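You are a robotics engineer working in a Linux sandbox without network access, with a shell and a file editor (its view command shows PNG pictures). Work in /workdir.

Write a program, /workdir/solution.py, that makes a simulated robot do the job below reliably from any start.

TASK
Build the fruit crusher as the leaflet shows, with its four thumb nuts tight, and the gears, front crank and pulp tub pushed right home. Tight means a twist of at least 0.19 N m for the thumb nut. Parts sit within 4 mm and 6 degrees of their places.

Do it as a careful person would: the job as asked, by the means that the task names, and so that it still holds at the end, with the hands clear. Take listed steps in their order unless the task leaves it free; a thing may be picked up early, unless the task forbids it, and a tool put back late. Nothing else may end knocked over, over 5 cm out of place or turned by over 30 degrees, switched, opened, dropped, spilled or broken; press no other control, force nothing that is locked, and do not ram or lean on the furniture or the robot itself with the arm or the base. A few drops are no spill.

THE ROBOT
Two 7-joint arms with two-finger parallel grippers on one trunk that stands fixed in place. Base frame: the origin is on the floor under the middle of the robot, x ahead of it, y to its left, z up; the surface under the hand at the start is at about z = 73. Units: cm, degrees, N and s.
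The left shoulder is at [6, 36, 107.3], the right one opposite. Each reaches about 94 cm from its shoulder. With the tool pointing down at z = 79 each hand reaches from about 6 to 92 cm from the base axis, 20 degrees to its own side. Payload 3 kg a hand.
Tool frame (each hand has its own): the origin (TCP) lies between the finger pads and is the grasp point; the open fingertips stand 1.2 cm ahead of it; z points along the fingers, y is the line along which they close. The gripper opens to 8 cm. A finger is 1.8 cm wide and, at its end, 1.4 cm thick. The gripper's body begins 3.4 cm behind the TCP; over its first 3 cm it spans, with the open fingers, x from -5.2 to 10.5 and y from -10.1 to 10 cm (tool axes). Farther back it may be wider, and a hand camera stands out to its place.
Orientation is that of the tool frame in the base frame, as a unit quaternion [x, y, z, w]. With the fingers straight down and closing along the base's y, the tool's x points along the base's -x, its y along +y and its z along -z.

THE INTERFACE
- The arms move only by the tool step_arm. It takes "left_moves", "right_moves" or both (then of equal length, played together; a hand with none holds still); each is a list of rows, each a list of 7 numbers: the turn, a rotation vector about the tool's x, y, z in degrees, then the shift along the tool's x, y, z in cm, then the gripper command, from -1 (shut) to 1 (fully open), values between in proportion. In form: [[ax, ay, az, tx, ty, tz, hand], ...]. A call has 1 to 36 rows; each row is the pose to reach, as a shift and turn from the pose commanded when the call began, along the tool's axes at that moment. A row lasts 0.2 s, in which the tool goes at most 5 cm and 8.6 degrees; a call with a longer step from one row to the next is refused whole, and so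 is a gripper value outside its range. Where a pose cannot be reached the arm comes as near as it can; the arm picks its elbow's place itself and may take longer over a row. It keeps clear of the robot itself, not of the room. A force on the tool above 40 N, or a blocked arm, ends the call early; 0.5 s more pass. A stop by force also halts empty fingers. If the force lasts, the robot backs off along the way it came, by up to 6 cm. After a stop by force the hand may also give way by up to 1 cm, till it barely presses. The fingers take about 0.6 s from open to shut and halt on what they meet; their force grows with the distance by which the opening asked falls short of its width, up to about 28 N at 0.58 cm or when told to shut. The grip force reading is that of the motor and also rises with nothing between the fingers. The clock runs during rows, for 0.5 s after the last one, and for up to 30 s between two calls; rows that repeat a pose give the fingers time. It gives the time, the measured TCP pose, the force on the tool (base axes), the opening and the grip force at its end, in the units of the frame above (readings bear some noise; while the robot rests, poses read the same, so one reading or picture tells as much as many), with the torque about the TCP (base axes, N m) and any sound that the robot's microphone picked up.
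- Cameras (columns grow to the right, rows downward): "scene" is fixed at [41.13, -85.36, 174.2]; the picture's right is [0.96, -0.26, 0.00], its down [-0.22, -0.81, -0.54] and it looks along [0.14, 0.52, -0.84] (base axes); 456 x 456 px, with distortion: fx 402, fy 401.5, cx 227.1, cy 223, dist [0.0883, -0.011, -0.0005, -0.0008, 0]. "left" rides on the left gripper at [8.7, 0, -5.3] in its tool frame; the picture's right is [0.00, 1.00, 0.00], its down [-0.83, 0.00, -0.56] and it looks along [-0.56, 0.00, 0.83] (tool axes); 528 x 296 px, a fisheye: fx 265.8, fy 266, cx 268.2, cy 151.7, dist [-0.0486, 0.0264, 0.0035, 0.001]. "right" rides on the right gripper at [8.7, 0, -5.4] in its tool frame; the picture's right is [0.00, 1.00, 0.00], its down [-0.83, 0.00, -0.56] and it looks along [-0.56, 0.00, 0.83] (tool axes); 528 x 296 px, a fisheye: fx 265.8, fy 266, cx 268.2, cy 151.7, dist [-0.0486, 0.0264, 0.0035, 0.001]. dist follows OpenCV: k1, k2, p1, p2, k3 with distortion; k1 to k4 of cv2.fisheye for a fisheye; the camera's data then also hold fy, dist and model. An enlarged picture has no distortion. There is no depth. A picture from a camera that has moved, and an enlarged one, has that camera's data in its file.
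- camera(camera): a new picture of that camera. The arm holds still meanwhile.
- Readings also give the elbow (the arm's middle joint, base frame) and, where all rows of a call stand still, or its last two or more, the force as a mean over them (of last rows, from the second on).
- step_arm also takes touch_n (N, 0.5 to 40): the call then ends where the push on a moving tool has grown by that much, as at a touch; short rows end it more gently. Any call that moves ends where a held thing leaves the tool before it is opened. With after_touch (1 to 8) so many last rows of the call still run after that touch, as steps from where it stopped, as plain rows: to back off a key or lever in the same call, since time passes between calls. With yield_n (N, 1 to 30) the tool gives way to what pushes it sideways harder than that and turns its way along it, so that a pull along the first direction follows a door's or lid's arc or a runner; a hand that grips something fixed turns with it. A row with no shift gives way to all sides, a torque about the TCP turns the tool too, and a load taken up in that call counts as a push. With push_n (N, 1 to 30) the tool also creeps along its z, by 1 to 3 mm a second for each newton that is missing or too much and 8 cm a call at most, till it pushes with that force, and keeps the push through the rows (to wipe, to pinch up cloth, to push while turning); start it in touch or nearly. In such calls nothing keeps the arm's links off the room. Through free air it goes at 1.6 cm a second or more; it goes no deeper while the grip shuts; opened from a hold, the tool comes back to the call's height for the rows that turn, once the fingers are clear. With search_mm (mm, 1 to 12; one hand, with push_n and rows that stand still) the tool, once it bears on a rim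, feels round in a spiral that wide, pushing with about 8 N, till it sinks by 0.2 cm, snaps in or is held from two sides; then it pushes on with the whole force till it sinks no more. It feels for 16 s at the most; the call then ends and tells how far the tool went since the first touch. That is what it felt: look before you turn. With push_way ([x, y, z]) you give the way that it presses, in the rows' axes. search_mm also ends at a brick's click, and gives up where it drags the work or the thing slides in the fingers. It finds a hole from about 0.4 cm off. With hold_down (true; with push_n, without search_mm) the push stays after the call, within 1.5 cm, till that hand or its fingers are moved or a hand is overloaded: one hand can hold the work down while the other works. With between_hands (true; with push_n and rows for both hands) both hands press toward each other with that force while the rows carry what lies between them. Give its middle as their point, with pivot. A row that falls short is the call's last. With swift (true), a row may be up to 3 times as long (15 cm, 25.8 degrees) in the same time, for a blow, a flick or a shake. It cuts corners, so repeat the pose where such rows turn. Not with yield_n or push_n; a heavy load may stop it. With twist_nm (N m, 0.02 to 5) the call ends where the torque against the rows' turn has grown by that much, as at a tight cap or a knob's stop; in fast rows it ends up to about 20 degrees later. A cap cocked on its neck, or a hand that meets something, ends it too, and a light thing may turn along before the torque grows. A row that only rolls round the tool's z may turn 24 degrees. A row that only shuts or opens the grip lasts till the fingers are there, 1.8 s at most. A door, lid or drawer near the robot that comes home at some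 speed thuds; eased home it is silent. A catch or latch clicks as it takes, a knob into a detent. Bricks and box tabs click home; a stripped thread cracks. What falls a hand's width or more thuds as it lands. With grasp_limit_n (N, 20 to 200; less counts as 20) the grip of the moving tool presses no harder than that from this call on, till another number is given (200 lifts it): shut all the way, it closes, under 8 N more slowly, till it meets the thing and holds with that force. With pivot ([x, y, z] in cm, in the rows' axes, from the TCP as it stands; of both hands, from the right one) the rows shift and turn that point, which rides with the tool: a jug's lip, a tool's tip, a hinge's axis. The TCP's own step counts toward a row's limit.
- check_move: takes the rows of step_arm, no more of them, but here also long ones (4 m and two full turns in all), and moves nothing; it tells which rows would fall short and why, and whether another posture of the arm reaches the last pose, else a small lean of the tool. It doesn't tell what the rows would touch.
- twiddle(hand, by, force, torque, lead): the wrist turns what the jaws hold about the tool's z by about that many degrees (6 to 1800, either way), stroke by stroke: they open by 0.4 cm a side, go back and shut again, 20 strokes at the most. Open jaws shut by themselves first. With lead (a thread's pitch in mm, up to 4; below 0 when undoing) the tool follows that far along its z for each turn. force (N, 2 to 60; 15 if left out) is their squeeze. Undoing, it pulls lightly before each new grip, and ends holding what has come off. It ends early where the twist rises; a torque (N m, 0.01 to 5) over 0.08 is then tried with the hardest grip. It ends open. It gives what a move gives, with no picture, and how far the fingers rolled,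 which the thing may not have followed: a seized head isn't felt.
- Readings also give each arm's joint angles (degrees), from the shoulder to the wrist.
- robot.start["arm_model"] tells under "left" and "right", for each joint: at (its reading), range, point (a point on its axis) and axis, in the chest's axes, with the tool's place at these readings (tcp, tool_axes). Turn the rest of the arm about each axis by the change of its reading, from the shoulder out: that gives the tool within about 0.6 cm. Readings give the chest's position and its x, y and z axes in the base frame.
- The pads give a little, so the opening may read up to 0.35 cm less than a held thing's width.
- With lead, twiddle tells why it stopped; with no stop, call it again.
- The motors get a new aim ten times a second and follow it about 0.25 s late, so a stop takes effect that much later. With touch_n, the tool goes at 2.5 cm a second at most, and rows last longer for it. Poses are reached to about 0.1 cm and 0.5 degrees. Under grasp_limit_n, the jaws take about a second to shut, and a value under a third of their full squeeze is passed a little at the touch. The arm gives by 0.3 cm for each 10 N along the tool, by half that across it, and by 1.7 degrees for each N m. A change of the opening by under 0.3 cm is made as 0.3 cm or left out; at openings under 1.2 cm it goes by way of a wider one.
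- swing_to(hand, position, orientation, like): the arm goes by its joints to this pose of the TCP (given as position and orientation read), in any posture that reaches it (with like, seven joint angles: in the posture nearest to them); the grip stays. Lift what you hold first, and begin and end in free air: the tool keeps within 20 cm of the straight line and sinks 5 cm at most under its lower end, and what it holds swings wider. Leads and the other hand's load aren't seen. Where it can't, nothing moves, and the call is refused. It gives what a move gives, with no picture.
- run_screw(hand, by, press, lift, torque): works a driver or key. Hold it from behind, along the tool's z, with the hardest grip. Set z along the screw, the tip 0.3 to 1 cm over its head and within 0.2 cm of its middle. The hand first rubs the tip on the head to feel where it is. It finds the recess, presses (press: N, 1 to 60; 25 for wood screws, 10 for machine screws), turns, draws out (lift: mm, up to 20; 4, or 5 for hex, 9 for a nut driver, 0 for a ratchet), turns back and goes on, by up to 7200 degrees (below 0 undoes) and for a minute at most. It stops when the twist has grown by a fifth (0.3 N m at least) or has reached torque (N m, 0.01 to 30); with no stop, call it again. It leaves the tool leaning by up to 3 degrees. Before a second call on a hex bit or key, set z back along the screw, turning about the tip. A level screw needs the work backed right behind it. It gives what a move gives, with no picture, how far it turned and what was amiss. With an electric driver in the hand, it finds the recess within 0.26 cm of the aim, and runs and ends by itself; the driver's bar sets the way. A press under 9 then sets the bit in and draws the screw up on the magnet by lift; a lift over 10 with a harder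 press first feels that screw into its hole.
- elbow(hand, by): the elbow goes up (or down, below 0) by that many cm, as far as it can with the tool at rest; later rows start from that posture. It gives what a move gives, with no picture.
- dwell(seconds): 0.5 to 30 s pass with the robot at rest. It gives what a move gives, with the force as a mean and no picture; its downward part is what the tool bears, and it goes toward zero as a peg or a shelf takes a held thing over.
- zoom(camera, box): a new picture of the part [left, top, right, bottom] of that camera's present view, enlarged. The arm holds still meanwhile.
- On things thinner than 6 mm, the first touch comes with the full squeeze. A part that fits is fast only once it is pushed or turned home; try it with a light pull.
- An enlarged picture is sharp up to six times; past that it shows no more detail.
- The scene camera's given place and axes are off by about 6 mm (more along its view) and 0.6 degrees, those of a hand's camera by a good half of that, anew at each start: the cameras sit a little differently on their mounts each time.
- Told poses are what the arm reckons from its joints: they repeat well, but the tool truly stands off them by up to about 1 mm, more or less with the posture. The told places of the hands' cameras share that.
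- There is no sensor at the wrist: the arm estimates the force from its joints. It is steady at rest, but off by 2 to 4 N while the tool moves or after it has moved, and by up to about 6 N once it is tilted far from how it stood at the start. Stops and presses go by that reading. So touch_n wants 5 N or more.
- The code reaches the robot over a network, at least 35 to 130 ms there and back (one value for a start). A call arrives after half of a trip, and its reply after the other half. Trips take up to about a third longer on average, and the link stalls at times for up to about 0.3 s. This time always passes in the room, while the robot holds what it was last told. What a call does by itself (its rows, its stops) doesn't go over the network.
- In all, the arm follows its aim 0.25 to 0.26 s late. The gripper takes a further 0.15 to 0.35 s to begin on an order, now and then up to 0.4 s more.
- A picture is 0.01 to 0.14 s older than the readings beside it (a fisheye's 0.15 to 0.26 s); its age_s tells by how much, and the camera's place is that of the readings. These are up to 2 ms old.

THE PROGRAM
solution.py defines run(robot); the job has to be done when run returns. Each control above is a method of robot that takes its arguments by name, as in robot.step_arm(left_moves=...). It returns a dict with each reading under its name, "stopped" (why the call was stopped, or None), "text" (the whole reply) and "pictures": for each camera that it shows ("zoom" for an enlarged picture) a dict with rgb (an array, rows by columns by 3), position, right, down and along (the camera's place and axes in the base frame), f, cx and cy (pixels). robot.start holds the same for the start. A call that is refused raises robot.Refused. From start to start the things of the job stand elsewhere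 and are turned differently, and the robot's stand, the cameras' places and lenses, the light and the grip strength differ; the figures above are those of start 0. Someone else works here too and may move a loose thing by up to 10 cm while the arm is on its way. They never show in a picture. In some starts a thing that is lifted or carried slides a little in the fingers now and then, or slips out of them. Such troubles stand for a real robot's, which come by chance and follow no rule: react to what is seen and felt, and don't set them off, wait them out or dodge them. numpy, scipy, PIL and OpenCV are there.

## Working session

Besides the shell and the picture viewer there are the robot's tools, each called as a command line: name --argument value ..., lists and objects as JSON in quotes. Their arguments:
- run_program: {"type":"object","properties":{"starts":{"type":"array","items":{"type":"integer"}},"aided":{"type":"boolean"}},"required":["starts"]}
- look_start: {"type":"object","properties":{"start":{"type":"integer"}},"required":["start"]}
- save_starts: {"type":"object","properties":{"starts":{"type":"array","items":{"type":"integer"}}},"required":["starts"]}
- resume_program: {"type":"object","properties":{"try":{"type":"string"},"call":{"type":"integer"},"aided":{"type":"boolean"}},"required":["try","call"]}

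Start 0 reads:
time: 0.0
left_position: [48.21, 21.58, 112.2]
left_orientation: [0.002, 1.0, 0.0, 0.0]
left_force: [0.0, 0.0, 0.0]
left_moment: [0.0, 0.0, 0.0]
left_gripper_width: 8.0
left_grasp_force: 0.1
left_joint angles: [10.3, -19.9, 7.7, 132.0, 2.8, 67.7, 16.4]
left_elbow: [2.79, 35.52, 139.8]
right_position: [49.88, -17.42, 109.15]
right_orientation: [0.0, 1.0, 0.0, 0.0]
right_force: [0.0, 0.0, 0.0]
right_moment: [0.0, 0.0, 0.0]
right_gripper_width: 8.0
right_grasp_force: 0.0
right_joint angles: [15.1, -13.2, 7.5, 130.1, 1.9, 63.0, 21.5]
right_elbow: [6.4, -34.8, 139.9]
chest position: [0.01, 0.0, 107.32]
chest axes: [[1.0, -0.0004, 0.0], [0.0004, 1.0, 0.0], [0.0, 0.0, 1.0]]
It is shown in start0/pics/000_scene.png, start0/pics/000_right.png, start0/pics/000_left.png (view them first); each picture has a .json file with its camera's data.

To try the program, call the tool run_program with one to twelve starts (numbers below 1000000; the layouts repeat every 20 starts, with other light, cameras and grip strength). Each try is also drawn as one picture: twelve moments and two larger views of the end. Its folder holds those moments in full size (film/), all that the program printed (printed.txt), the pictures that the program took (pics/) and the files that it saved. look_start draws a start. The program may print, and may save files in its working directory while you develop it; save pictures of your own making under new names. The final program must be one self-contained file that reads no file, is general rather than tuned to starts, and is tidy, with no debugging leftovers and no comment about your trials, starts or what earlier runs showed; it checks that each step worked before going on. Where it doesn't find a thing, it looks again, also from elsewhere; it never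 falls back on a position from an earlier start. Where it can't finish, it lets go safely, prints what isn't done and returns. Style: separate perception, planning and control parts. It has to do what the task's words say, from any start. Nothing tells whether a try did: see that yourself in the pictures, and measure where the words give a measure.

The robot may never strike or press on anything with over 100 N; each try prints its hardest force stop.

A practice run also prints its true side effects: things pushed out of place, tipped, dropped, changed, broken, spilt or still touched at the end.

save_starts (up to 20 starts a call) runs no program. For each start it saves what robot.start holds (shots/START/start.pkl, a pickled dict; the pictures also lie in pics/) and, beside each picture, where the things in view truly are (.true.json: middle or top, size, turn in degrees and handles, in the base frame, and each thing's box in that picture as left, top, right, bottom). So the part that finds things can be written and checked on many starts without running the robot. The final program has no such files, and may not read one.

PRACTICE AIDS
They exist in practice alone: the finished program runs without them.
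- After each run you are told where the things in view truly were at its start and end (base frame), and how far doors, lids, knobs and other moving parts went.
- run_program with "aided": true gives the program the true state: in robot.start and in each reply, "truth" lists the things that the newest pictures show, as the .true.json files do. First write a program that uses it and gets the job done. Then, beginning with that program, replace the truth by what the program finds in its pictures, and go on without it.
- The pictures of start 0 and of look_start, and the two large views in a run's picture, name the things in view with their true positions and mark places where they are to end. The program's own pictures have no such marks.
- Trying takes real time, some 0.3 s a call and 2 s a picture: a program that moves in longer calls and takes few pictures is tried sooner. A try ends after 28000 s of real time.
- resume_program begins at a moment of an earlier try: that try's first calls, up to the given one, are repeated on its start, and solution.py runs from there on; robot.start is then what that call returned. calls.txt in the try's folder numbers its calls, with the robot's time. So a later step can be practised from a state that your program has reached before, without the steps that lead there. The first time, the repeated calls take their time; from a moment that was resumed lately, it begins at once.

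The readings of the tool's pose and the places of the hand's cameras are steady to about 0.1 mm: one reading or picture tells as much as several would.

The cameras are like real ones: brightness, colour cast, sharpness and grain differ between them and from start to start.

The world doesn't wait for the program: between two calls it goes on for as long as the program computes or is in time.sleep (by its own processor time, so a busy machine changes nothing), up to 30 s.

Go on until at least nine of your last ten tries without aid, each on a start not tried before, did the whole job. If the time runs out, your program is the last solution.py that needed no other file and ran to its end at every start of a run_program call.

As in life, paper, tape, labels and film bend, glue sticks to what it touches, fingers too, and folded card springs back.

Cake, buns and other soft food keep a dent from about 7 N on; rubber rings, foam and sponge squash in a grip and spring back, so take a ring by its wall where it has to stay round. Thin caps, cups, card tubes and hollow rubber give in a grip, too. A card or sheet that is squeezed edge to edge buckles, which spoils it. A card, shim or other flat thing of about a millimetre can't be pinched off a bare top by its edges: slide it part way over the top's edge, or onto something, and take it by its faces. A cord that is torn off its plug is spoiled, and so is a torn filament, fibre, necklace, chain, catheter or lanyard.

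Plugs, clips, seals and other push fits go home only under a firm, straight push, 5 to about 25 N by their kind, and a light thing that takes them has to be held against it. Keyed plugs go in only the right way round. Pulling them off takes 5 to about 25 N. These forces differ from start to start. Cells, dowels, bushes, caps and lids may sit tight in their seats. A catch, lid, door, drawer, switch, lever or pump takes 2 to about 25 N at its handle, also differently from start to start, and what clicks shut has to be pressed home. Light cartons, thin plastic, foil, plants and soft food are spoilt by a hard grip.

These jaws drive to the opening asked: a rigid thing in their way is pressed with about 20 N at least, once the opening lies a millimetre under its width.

```bash
cd /workdir; ls -laR . | head -50; cat start0/pics/*.json; nproc; free -g
```

```text
.:
total 16
drwxr-xr-x  4 agent agent 4096 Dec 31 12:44 .
drwxr-xr-x 22 root  root  4096 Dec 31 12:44 ..
drwxr-xr-x  2 agent agent 4096 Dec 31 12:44 pics
drwxr-xr-x  3 agent agent 4096 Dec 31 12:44 start0

./pics:
total 8
drwxr-xr-x 2 agent agent 4096 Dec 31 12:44 .
drwxr-xr-x 4 agent agent 4096 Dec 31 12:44 ..

./start0:
total 12
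drwxr-xr-x 3 agent agent 4096 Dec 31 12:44 .
drwxr-xr-x 4 agent agent 4096 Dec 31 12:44 ..
drwxr-xr-x 2 agent agent 4096 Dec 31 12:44 pics

./start0/pics:
total 784
drwxr-xr-x 2 agent agent   4096 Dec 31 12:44 .
drwxr-xr-x 3 agent agent   4096 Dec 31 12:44 ..
-rw-r--r-- 1 agent agent    268 Jan  1  1970 000_left.json
-rw-r--r-- 1 agent agent 235515 Jan  1  1970 000_left.png
-rw-r--r-- 1 agent agent    270 Jan  1  1970 000_right.json
-rw-r--r-- 1 agent agent 216651 Jan  1  1970 000_right.png
-rw-r--r-- 1 agent agent    274 Jan  1  1970 000_scene.json
-rw-r--r-- 1 agent agent 327569 Jan  1  1970 000_scene.png
{"position": [39.62, 21.65, 117.54], "right": [0.0033, 1.0, -0.0003], "down": [0.826, -0.0025, 0.5637], "along": [0.5637, -0.0021, -0.826], "f": 265.8, "cx": 268.2, "cy": 151.7, "fy": 266.0, "dist": [-0.0486, 0.0264, 0.0035, 0.001], "model": "fisheye", "age_s": 0.218}{"position": [41.06, -17.54, 114.44], "right": [0.0009, 1.0, -0.0016], "down": [0.8261, 0.0001, 0.5634], "along": [0.5634, -0.0019, -0.8261], "f": 265.8, "cx": 268.2, "cy": 151.7, "fy": 266.0, "dist": [-0.0486, 0.0264, 0.0035, 0.001], "model": "fisheye", "age_s": 0.235}{"position": [41.13, -85.36, 174.2], "right": [0.9649, -0.2627, 0.0], "down": [-0.221, -0.8116, -0.5408], "along": [0.1421, 0.5218, -0.8412], "f": 402.0, "cx": 227.1, "cy": 223.0, "fy": 401.5, "dist": [0.0883, -0.011, -0.0005, -0.0008, 0], "model": "radial", "age_s": 0.116}2
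               total        used        free      shared  buff/cache   available
Mem:               3           0           3           0           0           3
Swap:              0           0           0
```

View /workdir/start0/pics/000_scene.png

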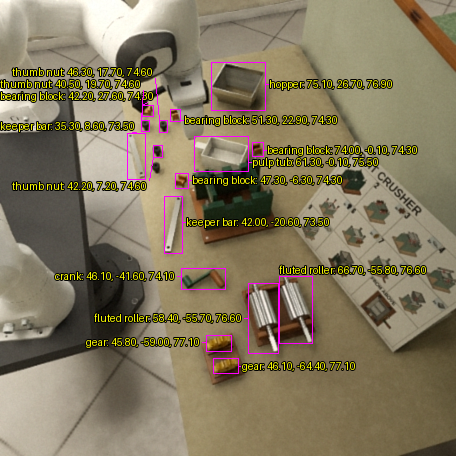

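View /workdir/start0/pics/000_right.png

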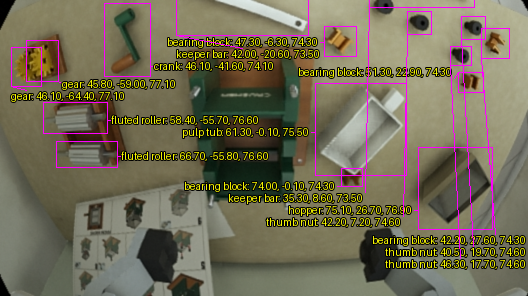

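View /workdir/start0/pics/000_left.png

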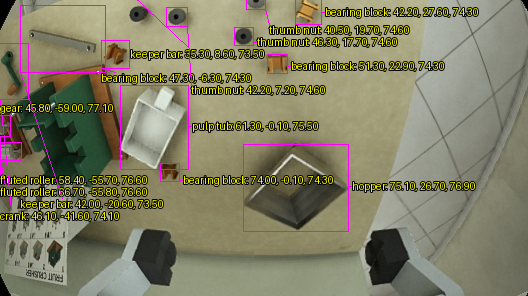

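save_starts --starts '[0,1,2,3,4,5,6,7,8,9,10,11,12,13,14,15,16,17,18,19]'

```text
shots/0: start.pkl, pics/000_scene.true.json, pics/000_right.true.json, pics/000_left.true.json
shots/1: start.pkl, pics/000_scene.true.json, pics/000_right.true.json, pics/000_left.true.json
shots/2: start.pkl, pics/000_scene.true.json, pics/000_right.true.json, pics/000_left.true.json
shots/3: start.pkl, pics/000_scene.true.json, pics/000_right.true.json, pics/000_left.true.json
shots/4: start.pkl, pics/000_scene.true.json, pics/000_right.true.json, pics/000_left.true.json
shots/5: start.pkl, pics/000_scene.true.json, pics/000_right.true.json, pics/000_left.true.json
shots/6: start.pkl, pics/000_scene.true.json, pics/000_right.true.json, pics/000_left.true.json
shots/7: start.pkl, pics/000_scene.true.json, pics/000_right.true.json, pics/000_left.true.json
shots/8: start.pkl, pics/000_scene.true.json, pics/000_right.true.json, pics/000_left.true.json
shots/9: start.pkl, pics/000_scene.true.json, pics/000_right.true.json, pics/000_left.true.json
shots/10: start.pkl, pics/000_scene.true.json, pics/000_right.true.json, pics/000_left.true.json
shots/11: start.pkl, pics/000_scene.true.json, pics/000_right.true.json, pics/000_left.true.json
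shots/12: start.pkl, pics/000_scene.true.json, pics/000_right.true.json, pics/000_left.true.json
shots/13: start.pkl, pics/000_scene.true.json, pics/000_right.true.json, pics/000_left.true.json
shots/14: start.pkl, pics/000_scene.true.json, pics/000_right.true.json, pics/000_left.true.json
shots/15: start.pkl, pics/000_scene.true.json, pics/000_right.true.json, pics/000_left.true.json
shots/16: start.pkl, pics/000_scene.true.json, pics/000_right.true.json, pics/000_left.true.json
shots/17: start.pkl, pics/000_scene.true.json, pics/000_right.true.json, pics/000_left.true.json
shots/18: start.pkl, pics/000_scene.true.json, pics/000_right.true.json, pics/000_left.true.json
shots/19: start.pkl, pics/000_scene.true.json, pics/000_right.true.json, pics/000_left.true.json
```

look_start --start 1

```text
time: 0.0
left_position: [54.8, 20.51, 108.21]
left_orientation: [-0.002, 1.0, -0.002, 0.001]
left_force: [0.0, 0.0, 0.0]
left_moment: [0.0, 0.0, 0.0]
left_gripper_width: 8.0
left_grasp_force: 0.0
left_joint angles: [11.6, -6.6, 5.8, 124.6, 0.9, 61.8, 17.1]
left_elbow: [10.21, 34.31, 139.59]
right_position: [55.37, -39.17, 109.22]
right_orientation: [0.001, 1.0, 0.0, 0.0]
right_force: [0.0, 0.0, 0.0]
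right_moment: [0.0, 0.0, 0.0]
right_gripper_width: 8.0
right_grasp_force: 0.0
right_joint angles: [-3.9, -9.9, 0.2, 126.7, 0.0, 63.3, -3.6]
right_elbow: [8.71, -36.2, 139.8]
chest position: [-0.01, -0.01, 107.28]
chest axes: [[1.0, 0.0, 0.0], [0.0, 1.0, 0.0], [0.0, 0.0, 1.0]]
pictures: runs/002_start1/pics/000_scene.png, runs/002_start1/pics/000_right.png, runs/002_start1/pics/000_left.png
```

```bash
cd /workdir; ls . shots/0 shots/0/pics runs; python3 -c "
import json,pickle
d=json.load(open('shots/0/pics/000_scene.true.json'))
print(json.dumps(d)[:6000])
s=pickle.load(open('shots/0/start.pkl','rb'))
for k,v in s.items():
    if k!='pictures': print(k,v)
print({k:list(v.keys()) for k,v in s['pictures'].items()})
"; python3 -V; pip list 2>/dev/null
```

```text
.:
pics
runs
shots
start0

runs:
002_start1

shots/0:
pics
start.pkl

shots/0/pics:
000_left.json
000_left.png
000_left.true.json
000_right.json
000_right.png
000_right.true.json
000_scene.json
000_scene.png
000_scene.true.json
{"time_s": 0.0, "things": [{"name": "bearing block", "centre": [42.2, 27.6, 74.3], "size": [2.5, 3.3, 2.6], "yaw": 67.0, "tilt": 0, "foot_top_z": [73.0, 75.6], "box": [142, 105, 153, 116]}, {"name": "bearing block", "centre": [51.3, 22.9, 74.3], "size": [2.5, 3.3, 2.6], "yaw": -176.0, "tilt": 0, "foot_top_z": [73.0, 75.6], "box": [170, 109, 180, 121]}, {"name": "bearing block", "centre": [47.3, -6.3, 74.3], "size": [2.5, 3.3, 2.6], "yaw": 145.0, "tilt": 0, "foot_top_z": [73.0, 75.6], "box": [175, 173, 188, 188]}, {"name": "bearing block", "centre": [74.0, -0.1, 74.3], "size": [2.5, 3.3, 2.6], "yaw": 179.0, "tilt": 0, "foot_top_z": [73.0, 75.6], "box": [252, 142, 263, 156]}, {"name": "fluted roller", "centre": [58.4, -55.7, 76.6], "size": [4.9, 4.9, 17.4], "yaw": -1.0, "tilt": 90, "foot_top_z":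 [73.9, 79.4], "box": [248, 283, 278, 353]}, {"name": "gear", "centre": [45.8, -59.0, 77.1], "size": [5.9, 5.9, 1.4], "yaw": 3.0, "tilt": 90, "foot_top_z": [73.5, 80.7], "box": [206, 335, 231, 351]}, {"name": "keeper bar", "centre": [35.3, 8.6, 73.5], "size": [1.7, 19.4, 1.0], "yaw": -177.0, "tilt": 0, "foot_top_z": [73.0, 74.0], "box": [127, 133, 145, 179]}, {"name": "fluted roller", "centre": [66.7, -55.8, 76.6], "size": [4.9, 4.9, 17.4], "yaw": 179.0, "tilt": 90, "foot_top_z": [73.9, 79.4], "box": [279, 276, 312, 343]}, {"name": "gear", "centre": [46.1, -64.4, 77.1], "size": [5.9, 5.9, 1.4], "yaw": 3.0, "tilt": 90, "foot_top_z": [73.5, 80.7], "box": [213, 358, 238, 373]}, {"name": "keeper bar", "centre": [42.0, -20.6, 73.5], "size": [1.7, 19.4, 1.0], "yaw": -21.0, "tilt": 0, "foot_top_z": [73.0, 74.0], "box": [164, 196, 182, 253]}, {"name": "crank", "centre": [46.1, -41.6, 74.1], "size": [9.2, 2.2, 7.9], "yaw": 19.0, "tilt": 90, "foot_top_z": [73.0, 75.2], "box": [181, 268, 225, 289]}, {"name": "hopper", "centre": [75.1, 26.7, 76.9], "size": [14.0, 15.0, 7.8], "yaw": 54.0, "tilt": 0, "foot_top_z": [73.0, 80.8], "box": [211, 62, 265, 110]}, {"name": "pulp tub", "centre": [61.3, -0.1, 75.5], "size": [8.6, 16.4, 5.0], "yaw": -124.0, "tilt": 0, "foot_top_z": [73.0, 78.0], "box": [194, 136, 248, 171]}, {"name": "thumb nut", "centre": [40.5, 19.7, 74.6], "size": [2.7, 2.7, 3.2], "yaw": -157.0, "tilt": 0, "foot_top_z": [73.0, 76.2], "box": [141, 120, 149, 131]}, {"name": "thumb nut", "centre": [46.3, 17.7, 74.6], "size": [2.7, 2.7, 3.2], "yaw": -70.0, "tilt": 0, "foot_top_z": [73.0, 76.2], "box": [159, 120, 167, 132]}, {"name": "thumb nut", "centre": [42.2, 7.2, 74.6], "size": [2.7, 2.7, 3.2], "yaw": -112.0, "tilt": 0, "foot_top_z": [73.0, 76.2], "box": [153, 145, 162, 157]}]}
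stopped None
text time: 0.0
left_position: [48.21, 21.58, 112.2]
left_orientation: [0.002, 1.0, 0.0, 0.0]
left_force: [0.0, 0.0, 0.0]
left_moment: [0.0, 0.0, 0.0]
left_gripper_width: 8.0
left_grasp_force: 0.1
left_joint angles: [10.3, -19.9, 7.7, 132.0, 2.8, 67.7, 16.4]
left_elbow: [2.79, 35.52, 139.8]
right_position: [49.88, -17.42, 109.15]
right_orientation: [0.0, 1.0, 0.0, 0.0]
right_force: [0.0, 0.0, 0.0]
right_moment: [0.0, 0.0, 0.0]
right_gripper_width: 8.0
right_grasp_force: 0.0
right_joint angles: [15.1, -13.2, 7.5, 130.1, 1.9, 63.0, 21.5]
right_elbow: [6.4, -34.8, 139.9]
chest position: [0.01, 0.0, 107.32]
chest axes: [[1.0, -0.0004, 0.0], [0.0004, 1.0, 0.0], [0.0, 0.0, 1.0]]
time 0.0
left_position [48.21, 21.58, 112.2]
left_orientation [0.002, 1.0, 0.0, 0.0]
left_force [0.0, 0.0, 0.0]
left_moment [0.0, 0.0, 0.0]
left_gripper_width 8.0
left_grasp_force 0.1
left_joint angles [10.3, -19.9, 7.7, 132.0, 2.8, 67.7, 16.4]
left_elbow [2.79, 35.52, 139.8]
right_position [49.88, -17.42, 109.15]
right_orientation [0.0, 1.0, 0.0, 0.0]
right_force [0.0, 0.0, 0.0]
right_moment [0.0, 0.0, 0.0]
right_gripper_width 8.0
right_grasp_force 0.0
right_joint angles [15.1, -13.2, 7.5, 130.1, 1.9, 63.0, 21.5]
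right_elbow [6.4, -34.8, 139.9]
chest position [0.01, 0.0, 107.32]
chest axes [[1.0, -0.0004, 0.0], [0.0004, 1.0, 0.0], [0.0, 0.0, 1.0]]
arm_model {'left': {'at': [10.29, -19.87, 7.73, 131.98, 2.8, 67.71, 16.36], 'range': [[-164.0, 164.0], [-99.0, 99.0], [-164.0, 164.0], [6.0, 174.0], [-164.0, 164.0], [-33.0, 179.0], [-209.0, 119.0]], 'point': [[6.0, 36.0, 0.0], [6.0, 36.0, 0.0], [-4.57, 37.92, 29.72], [2.8, 35.45, 32.5], [39.76, 24.09, 25.58], [39.76, 24.09, 25.58], [48.2, 21.59, 14.89]], 'axis': [[0.0, 0.0, -1.0], [0.1786, 0.9839, 0.0], [0.3343, -0.0607, -0.9405], [0.3014, 0.9524, 0.0457], [-0.8874, 0.2627, 0.3788], [0.2841, 0.9588, 0.0005], [-0.0008, -0.0003, 1.0]], 'slides': [False, False, False, False, False, False, False], 'tcp': [48.21, 21.6, 4.89], 'tool_axes': [[-1.0, 0.0025, -0.0008], [0.0025, 1.0, 0.0003], [0.0008, 0.0003, -1.0]]}, 'right': {'at': [15.07, -13.18, 7.48, 130.09, 1.85, 62.98, 21.5], 'range': [[-164.0, 164.0], [-99.0, 99.0], [-164.0, 164.0], [6.0, 174.0], [-164.0, 164.0], [-33.0, 179.0], [-209.0, 119.0]], 'point': [[6.0, -36.0, 0.0], [6.0, -36.0, 0.0], [-0.95, -37.87, 30.77], [6.46, -34.77, 32.63], [41.68, -20.61, 22.54], [41.68, -20.61, 22.54], [49.87, -17.39, 11.84]], 'axis': [[0.0, 0.0, 1.0], [-0.26, 0.9656, 0.0], [-0.2201, -0.0593, 0.9737], [-0.3801, 0.9245, -0.0297], [0.829, 0.3263, -0.4541], [-0.3667, 0.9304, -0.0009], [0.0005, -0.0007, -1.0]], 'slides': [False, False, False, False, False, False, False], 'tcp': [49.87, -17.4, 1.84], 'tool_axes': [[-1.0, -0.0002, -0.0005], [-0.0002, 1.0, -0.0007], [0.0005, -0.0007, -1.0]]}}
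{'scene': ['position', 'right', 'down', 'along', 'f', 'cx', 'cy', 'fy', 'dist', 'model', 'age_s', 'rgb'], 'right': ['position', 'right', 'down', 'along', 'f', 'cx', 'cy', 'fy', 'dist', 'model', 'age_s', 'rgb'], 'left': ['position', 'right', 'down', 'along', 'f', 'cx', 'cy', 'fy', 'dist', 'model', 'age_s', 'rgb']}
Python 3.13.15
```

View /workdir/runs/002_start1/pics/000_scene.png

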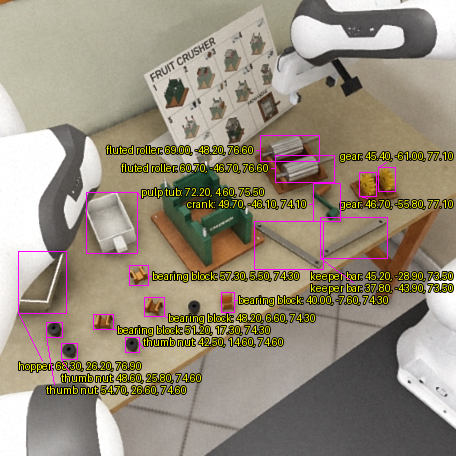

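```bash
cd /workdir; mkdir -p dev view; cat > dev/mont.py <<'E'
import pickle,numpy as np,cv2,json,glob
ims=[]
for s in range(20):
    d=pickle.load(open(f'shots/{s}/start.pkl','rb'))
    p=d['pictures']['scene']
    im=p['rgb'][:,:,::-1].copy()
    print(s,im.shape,p['position'],p['f'],d['left_position'],d['right_position'],d['chest position'],d['pictures']['left']['rgb'].shape,d['pictures']['left']['f'],d['pictures']['left'].get('model'))
    im=cv2.resize(im,(456,456));cv2.putText(im,str(s),(5,25),0,1,(0,0,255),2)
    ims.append(im)
for k in range(2):
    a=ims[k*10:k*10+10]+[np.zeros_like(ims[0])]*2
    cv2.imwrite(f'view/m{k}.png',np.vstack([np.hstack(a[i*4:i*4+4]) for i in range(3)]))
E
python3 dev/mont.py; python3 -c "
import cv2,scipy,numpy;print(cv2.__version__,scipy.__version__,numpy.__version__)"; python3 -c "import matplotlib"; python3 -c "import numba"; which gcc
```

```text
0 (456, 456, 3) [ 41.13 -85.36 174.2 ] 402.0 [48.21, 21.58, 112.2] [49.88, -17.42, 109.15] [0.01, 0.0, 107.32] (296, 528, 3) 265.8 fisheye
1 (456, 456, 3) [ -4.47  22.8  177.  ] 508.0 [54.8, 20.51, 108.21] [55.37, -39.17, 109.22] [-0.01, -0.01, 107.28] (296, 528, 3) 265.8 fisheye
2 (456, 456, 3) [-26.87 150.5  153.57] 615.4 [58.26, 33.78, 111.41] [60.95, -16.02, 109.5] [0.01, 0.03, 107.29] (296, 528, 3) 265.8 fisheye
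3 (456, 456, 3) [ 10.29 -83.36 154.45] 408.1 [55.75, 22.75, 111.96] [50.24, -17.17, 109.25] [-0.01, 0.01, 107.3] (296, 528, 3) 265.8 fisheye
4 (456, 456, 3) [ 16.98 -88.77 159.57] 344.2 [55.29, 21.63, 104.33] [57.36, -37.2, 113.87] [0.01, 0.0, 107.31] (296, 528, 3) 265.8 fisheye
5 (456, 456, 3) [ -2.31 -80.67 152.32] 375.3 [48.86, 21.52, 112.6] [47.46, -28.45, 107.5] [-0.01, 0.01, 107.28] (296, 528, 3) 265.8 fisheye
6 (456, 456, 3) [ 13.65 -81.83 158.01] 389.4 [49.42, 24.66, 106.32] [55.66, -17.83, 109.08] [0.01, -0.0, 107.3] (296, 528, 3) 265.8 fisheye
7 (456, 456, 3) [-39.88  91.79 208.8 ] 615.4 [60.14, 23.45, 105.94] [64.5, -20.13, 107.62] [0.01, -0.01, 107.3] (296, 528, 3) 265.8 fisheye
8 (456, 456, 3) [ -6.3  -74.38 147.32] 515.4 [42.99, 36.75, 104.57] [40.87, -3.93, 105.75] [0.0, 0.01, 107.31] (296, 528, 3) 265.8 fisheye
9 (456, 456, 3) [ 27.46 -72.36 168.28] 392.9 [58.15, 28.41, 110.74] [60.06, -26.33, 107.15] [0.0, 0.01, 107.3] (296, 528, 3) 265.8 fisheye
10 (456, 456, 3) [  4.2  -74.94 154.81] 455.8 [53.89, 40.46, 106.75] [62.46, -15.9, 105.96] [0.01, -0.01, 107.3] (296, 528, 3) 265.8 fisheye
11 (456, 456, 3) [ 11.44 -72.13 152.6 ] 435.5 [61.69, 30.45, 113.17] [54.55, -18.15, 106.06] [0.0, 0.01, 107.29] (296, 528, 3) 265.8 fisheye
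12 (456, 456, 3) [ 14.31  96.65 119.67] 496.7 [56.74, 33.35, 105.0] [52.48, -17.16, 110.59] [-0.0, -0.0, 107.3] (296, 528, 3) 265.8 fisheye
13 (456, 456, 3) [  7.21  24.51 180.44] 432.2 [54.22, 11.51, 108.67] [36.5, -36.29, 104.43] [-0.0, -0.01, 107.28] (296, 528, 3) 265.8 fisheye
14 (456, 456, 3) [ 23.78 -72.57 170.72] 404.5 [54.14, 28.77, 108.69] [49.85, -18.59, 110.92] [-0.0, -0.03, 107.31] (296, 528, 3) 265.8 fisheye
15 (456, 456, 3) [  3.56  72.45 121.91] 452.5 [52.21, 23.78, 103.69] [60.89, -33.98, 108.61] [0.0, -0.02, 107.32] (296, 528, 3) 265.8 fisheye
16 (456, 456, 3) [ 34.91 -65.84 170.76] 484.8 [44.69, 31.61, 113.49] [62.03, -11.55, 110.36] [-0.01, -0.0, 107.3] (296, 528, 3) 265.8 fisheye
17 (456, 456, 3) [  4.84 -75.76 153.78] 390.8 [53.62, 21.14, 111.69] [55.5, -28.56, 103.87] [-0.01, -0.01, 107.31] (296, 528, 3) 265.8 fisheye
18 (456, 456, 3) [ 12.64 -88.63 166.06] 463.6 [52.75, 9.57, 105.63] [47.92, -33.25, 110.24] [-0.01, -0.0, 107.29] (296, 528, 3) 265.8 fisheye
19 (456, 456, 3) [ 36.76 -86.35 179.37] 357.6 [60.57, 22.0, 104.1] [46.68, -22.08, 109.45] [-0.01, -0.0, 107.31] (296, 528, 3) 265.8 fisheye
4.12.0 1.16.1 2.3.5Traceback (most recent call last):
  File "<string>", line 1, in <module>
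    import matplotlib
ModuleNotFoundError: No module named 'matplotlib'
Traceback (most recent call last):
  File "<string>", line 1, in <module>
    import numba
ModuleNotFoundError: No module named 'numba'
which: no gcc in (/usr/local/sbin:/usr/local/bin:/usr/sbin:/usr/bin:/sbin:/bin)
```

View /workdir/view/m0.png

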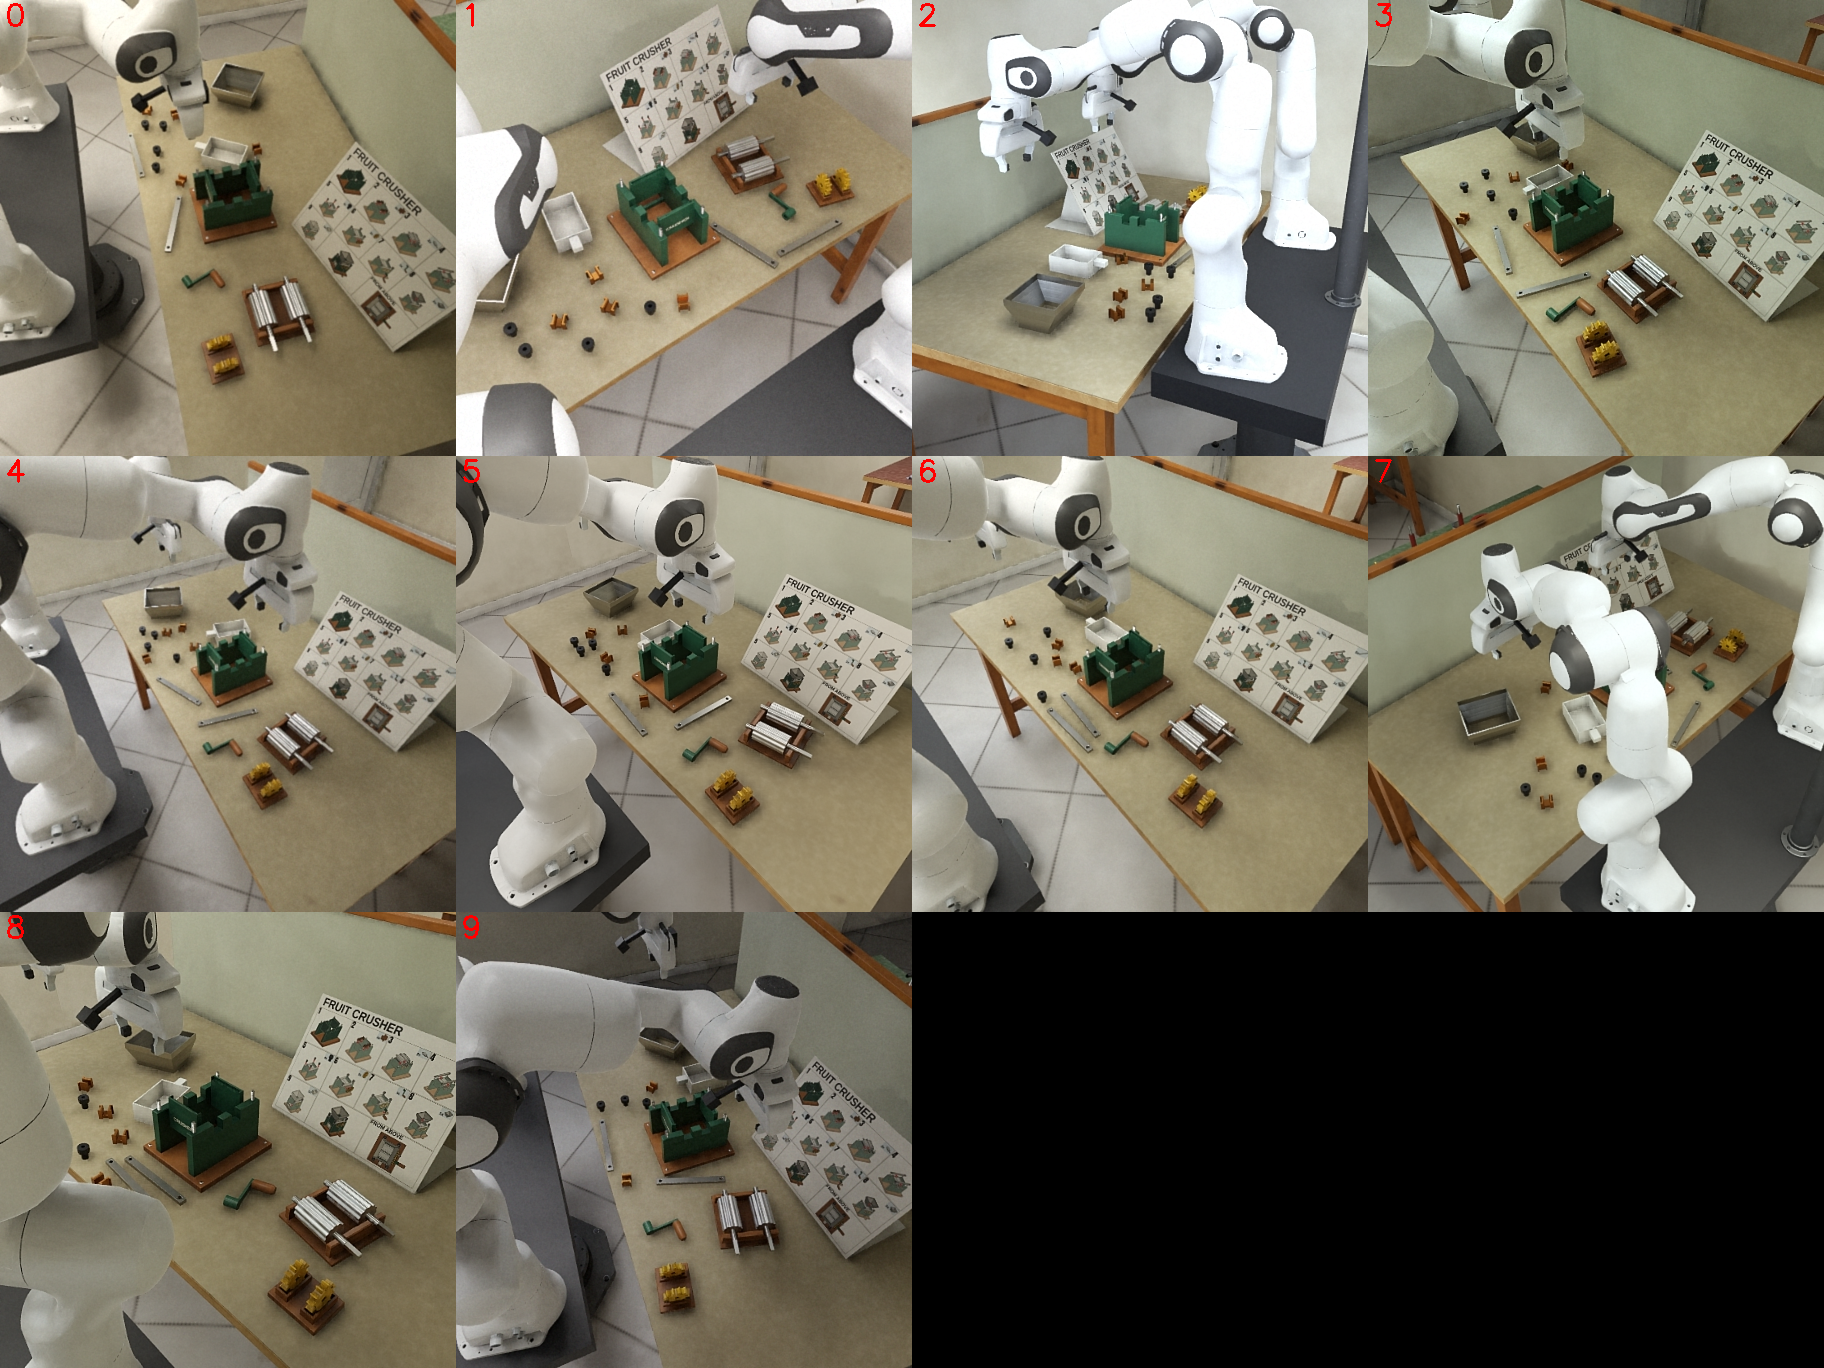

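View /workdir/view/m1.png

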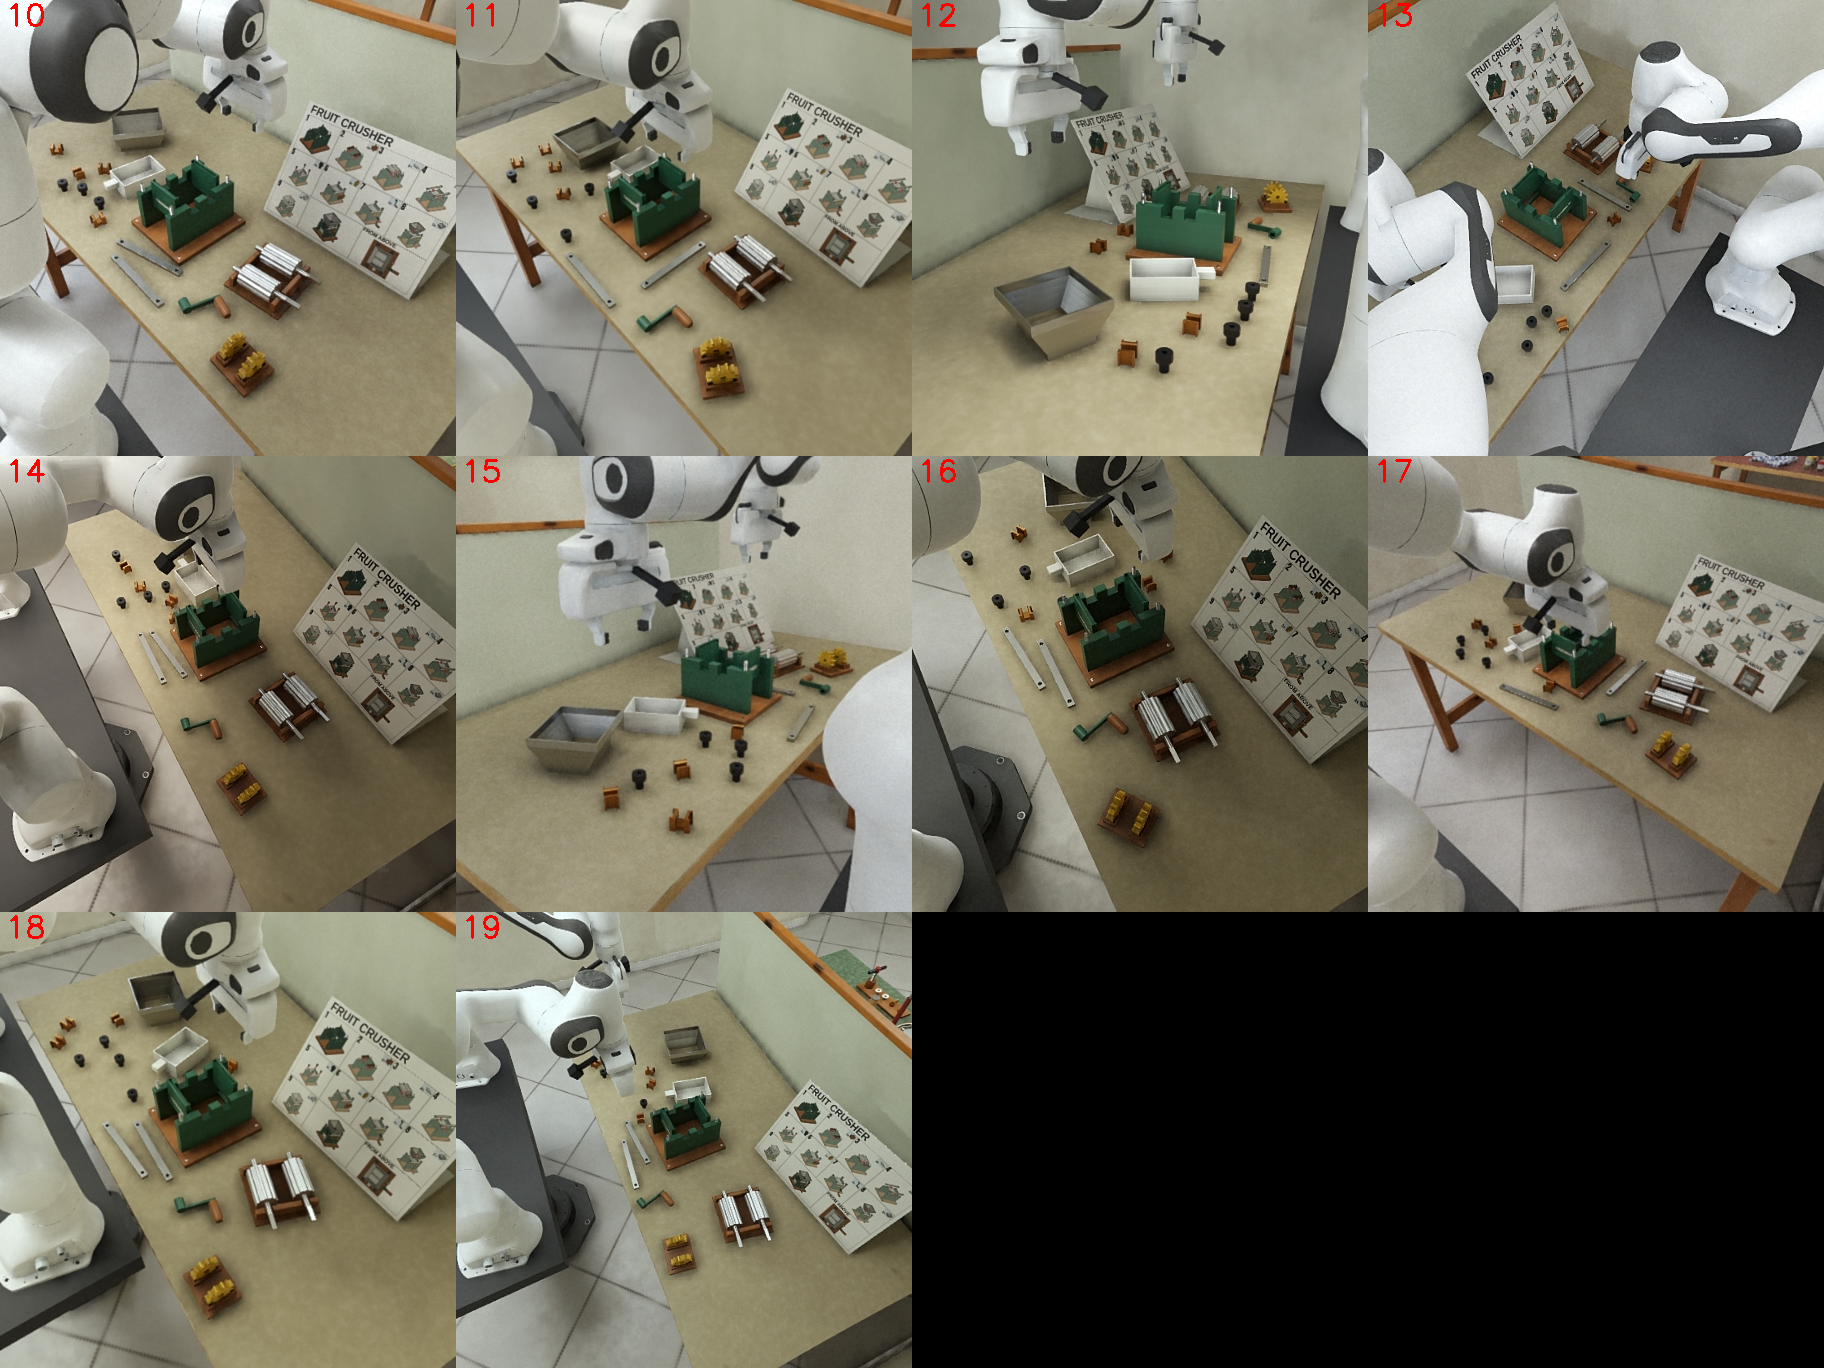

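```bash
cd /workdir; cat > solution.py <<'E'
def run(robot):
    print(robot.start.get('truth'))
    for box in ([270,80,456,285],[295,95,375,175],[360,110,456,206],[270,140,360,230],[330,150,420,240],[355,185,450,280],[140,150,275,285],[275,255,400,380],[260,335,355,430],[210,250,285,325],[60,160,150,250]):
        r=robot.zoom(camera='scene',box=box)
        p=r['pictures']['zoom']
        print({k:v for k,v in p.items() if k!='rgb'},p['rgb'].shape)
    print(r['text'])
E
cat > dev/tr.py <<'E'
import json,glob,collections
A=collections.defaultdict(list)
for s in range(20):
    seen={}
    for f in glob.glob(f'shots/{s}/pics/*.true.json'):
        for t in json.load(open(f))['things']:
            seen[(t['name'],tuple(t['centre']))]=t
    for t in seen.values(): A[t['name']].append((s,t))
for n,l in A.items():
    print(n,set(tuple(t['size']) for s,t in l),set(t['tilt'] for s,t in l),set(tuple(t['foot_top_z']) for s,t in l))
    print('  ',' '.join(f"{s}:({t['centre'][0]:.0f},{t['centre'][1]:.0f},{t['yaw']:.0f})" for s,t in l))
E
python3 dev/tr.py
```

```text
bearing block {(2.5, 3.3, 2.6)} {0} {(73.0, 75.6)}
   0:(42,28,67) 0:(51,23,-176) 0:(47,-6,145) 0:(74,-0,179) 1:(48,7,-52) 1:(57,6,-2) 1:(40,-8,64) 1:(51,17,144) 2:(37,22,168) 2:(34,31,153) 2:(33,14,113) 2:(46,2,129) 3:(59,23,67) 3:(37,13,-50) 3:(78,18,11) 3:(60,2,-143) 4:(37,7,177) 4:(56,18,141) 4:(50,18,-130) 4:(55,5,-123) 5:(56,17,-124) 5:(47,23,125) 5:(40,-16,150) 5:(43,7,9) 6:(59,13,118) 6:(57,-0,-1) 6:(54,6,158) 6:(53,35,-97) 7:(46,29,60) 7:(36,36,144) 7:(34,-3,-7) 7:(68,8,34) 8:(49,37,121) 8:(46,22,-132) 8:(31,1,-174) 8:(42,11,41) 9:(51,19,-52) 9:(47,46,57) 9:(33,40,-47) 9:(34,-13,-15) 10:(46,47,55) 10:(51,29,49) 10:(44,32,-9) 10:(38,11,81) 11:(47,19,-132) 11:(54,41,71) 11:(44,40,-112) 11:(51,31,-122) 12:(34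,27,3) 12:(41,38,12) 12:(64,3,171) 12:(62,-9,88) 13:(49,18,-74) 13:(50,25,-45) 13:(36,-2,-128) 13:(43,-36,161) 14:(43,20,70) 14:(48,3,53) 14:(42,30,8) 14:(49,10,-58) 15:(53,28,-130) 15:(49,14,-127) 15:(48,-6,23) 15:(40,26,113) 16:(52,36,-61) 16:(44,11,78) 16:(83,12,-74) 16:(75,5,177) 17:(65,15,103) 17:(76,14,-37) 17:(62,-14,-71) 17:(70,27,-63) 18:(28,26,114) 18:(23,20,-57) 18:(41,20,-174) 18:(60,-13,-67) 19:(47,21,124) 19:(63,2,132) 19:(53,-12,165) 19:(65,8,-127)
fluted roller {(4.9, 4.9, 17.4)} {90} {(73.9, 79.4)}
   0:(58,-56,-1) 0:(67,-56,179) 1:(61,-47,-10) 1:(69,-48,170) 2:(44,-34,-10) 2:(53,-36,170) 3:(56,-40,1) 3:(64,-40,-179) 4:(58,-50,10) 4:(67,-48,-170) 5:(55,-52,13) 5:(64,-50,-167) 6:(63,-45,2) 6:(72,-45,-178) 7:(50,-44,5) 7:(58,-44,-175) 8:(52,-40,-9) 8:(61,-41,171) 9:(55,-35,-14) 9:(63,-37,166) 10:(52,-35,8) 10:(61,-34,-172) 11:(60,-34,-2) 11:(68,-34,178) 12:(43,-38,5) 12:(51,-37,-175) 13:(60,-56,-5) 13:(68,-57,175) 14:(57,-40,7) 14:(65,-39,-173) 15:(59,-52,-13) 15:(67,-54,167) 16:(57,-32,-4) 16:(66,-32,176) 17:(76,-48,13) 17:(85,-46,-167) 18:(45,-51,-18) 18:(53,-54,162) 19:(65,-59,-11) 19:(73,-60,169)
gear {(5.9, 5.9, 1.4)} {90} {(73.5, 80.7)}
   0:(46,-59,3) 0:(46,-64,3) 1:(47,-56,-15) 1:(45,-61,-15) 2:(42,-51,-10) 2:(41,-56,-10) 3:(43,-43,-15) 3:(41,-48,-15) 4:(47,-52,-1) 4:(47,-58,-1) 5:(37,-51,-6) 5:(36,-56,-6) 6:(53,-53,5) 6:(53,-59,5) 7:(38,-45,8) 7:(38,-50,8) 8:(40,-44,-1) 8:(40,-49,-1) 9:(37,-42,-10) 9:(36,-47,-10) 10:(37,-41,-2) 10:(37,-46,-2) 11:(44,-44,-32) 11:(41,-48,-32) 12:(30,-42,19) 12:(32,-48,19) 13:(48,-58,15) 13:(50,-64,15) 14:(39,-48,7) 14:(40,-54,7) 15:(47,-55,-20) 15:(45,-60,-20) 16:(42,-42,36) 16:(45,-47,36) 17:(62,-52,-7) 17:(62,-57,-7) 18:(26,-59,1) 18:(26,-65,1) 19:(47,-58,-10) 19:(46,-64,-10)
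keeper bar {(1.7, 19.4, 1.0)} {0} {(73.0, 74.0)}
   0:(35,9,-177) 0:(42,-21,-21) 1:(45,-29,107) 1:(38,-44,178) 2:(24,-9,-175) 2:(30,-10,-7) 3:(40,-4,-17) 3:(44,-24,-108) 4:(41,-12,23) 4:(50,-30,78) 5:(34,-16,-6) 5:(50,-31,-96) 6:(42,-19,2) 6:(47,-16,-4) 7:(28,-11,16) 7:(54,-26,-101) 8:(35,-3,-5) 8:(40,-5,0) 9:(31,2,-6) 9:(50,-19,72) 10:(34,-12,-1) 10:(40,-8,-166) 11:(36,-10,-2) 11:(54,-20,-88) 12:(47,-21,-93) 12:(27,-4,7) 13:(51,-42,-91) 13:(42,-19,-6) 14:(36,-6,-2) 14:(40,-7,6) 15:(39,-20,9) 15:(57,-33,-82) 16:(39,-0,5) 16:(44,-7,-2) 17:(80,-30,-90) 17:(56,-12,10) 18:(24,-23,5) 18:(30,-26,-1) 19:(44,-27,-6) 19:(49,-20,3)
crank {(9.2, 2.2, 7.9)} {90} {(73.0, 75.2)}
   0:(46,-42,19) 1:(50,-46,8) 2:(32,-39,15) 3:(42,-34,8) 4:(43,-40,0) 5:(41,-41,10) 6:(51,-34,9) 7:(36,-31,-3) 8:(50,-23,20) 9:(39,-31,4) 10:(40,-29,-17) 11:(42,-31,-1) 12:(30,-25,-15) 13:(46,-49,-3) 14:(38,-33,-11) 15:(45,-43,-3) 16:(47,-26,15) 17:(62,-38,-37) 18:(31,-46,-13) 19:(46,-44,15)
hopper {(14.0, 15.0, 7.8)} {0} {(73.0, 80.8)}
   0:(75,27,54) 1:(68,26,-127) 2:(49,38,-178) 3:(75,35,13) 4:(55,33,-111) 5:(63,33,-79) 6:(79,26,-167) 7:(67,30,157) 8:(73,34,-160) 9:(62,38,41) 10:(68,35,-120) 11:(63,30,90) 12:(55,36,-122) 13:(64,19,5) 14:(67,32,170) 15:(70,21,-154) 16:(70,40,-19) 17:(90,22,-61) 18:(54,19,-13) 19:(82,12,-102)
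pulp tub {(8.6, 16.4, 5.0)} {0} {(73.0, 78.0)}
   0:(61,-0,-124) 1:(72,5,-98) 2:(55,11,-91) 3:(64,11,-87) 4:(70,5,-104) 5:(61,2,-91) 6:(73,7,-176) 7:(47,10,-112) 8:(59,15,108) 9:(68,17,-90) 10:(54,18,-96) 11:(67,14,-88) 12:(42,14,-66) 13:(56,-1,127) 14:(59,13,-176) 15:(65,-0,-63) 16:(62,18,-89) 17:(71,3,-103) 18:(49,-3,-72) 19:(73,-9,-102)
thumb nut {(2.7, 2.7, 3.2)} {0} {(73.0, 76.2)}
   0:(40,20,-157) 0:(46,18,-70) 0:(42,7,-112) 1:(49,26,144) 1:(55,27,-101) 1:(42,15,112) 2:(25,29,177) 2:(26,22,86) 2:(36,6,-10) 3:(52,29,1) 3:(43,27,-14) 3:(48,18,-114) 4:(42,23,-38) 4:(45,18,-88) 4:(40,13,161) 5:(44,16,-78) 5:(40,21,17) 5:(39,15,-92) 6:(59,20,10) 6:(47,23,-65) 6:(49,11,-63) 7:(42,38,-79) 7:(36,23,-84) 7:(31,22,78) 8:(34,34,-86) 8:(32,28,-77) 8:(44,29,-90) 9:(38,39,-91) 9:(41,16,169) 9:(47,12,-99) 10:(33,37,-94) 10:(38,29,-21) 10:(41,24,-146) 11:(40,34,-83) 11:(53,15,-126) 11:(39,20,17) 12:(35,38,-106) 12:(27,28,-147) 12:(26,20,-69) 13:(42,19,-119) 13:(40,8,100) 13:(43,2,-89) 14:(42,36,-83) 14:(44,14,-89) 14:(36,16,-99) 15:(53,22,-87) 15:(51,2,-70) 15:(40,9,-29) 16:(38,34,17) 16:(49,22,-55) 16:(53,9,-105) 17:(60,23,-92) 17:(55,17,-89) 17:(68,21,-120) 18:(34,13,-64) 18:(26,10,-88) 18:(33,-9,-85) 19:(54,13,-78) 19:(48,14,-81) 19:(55,4,-73)
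```

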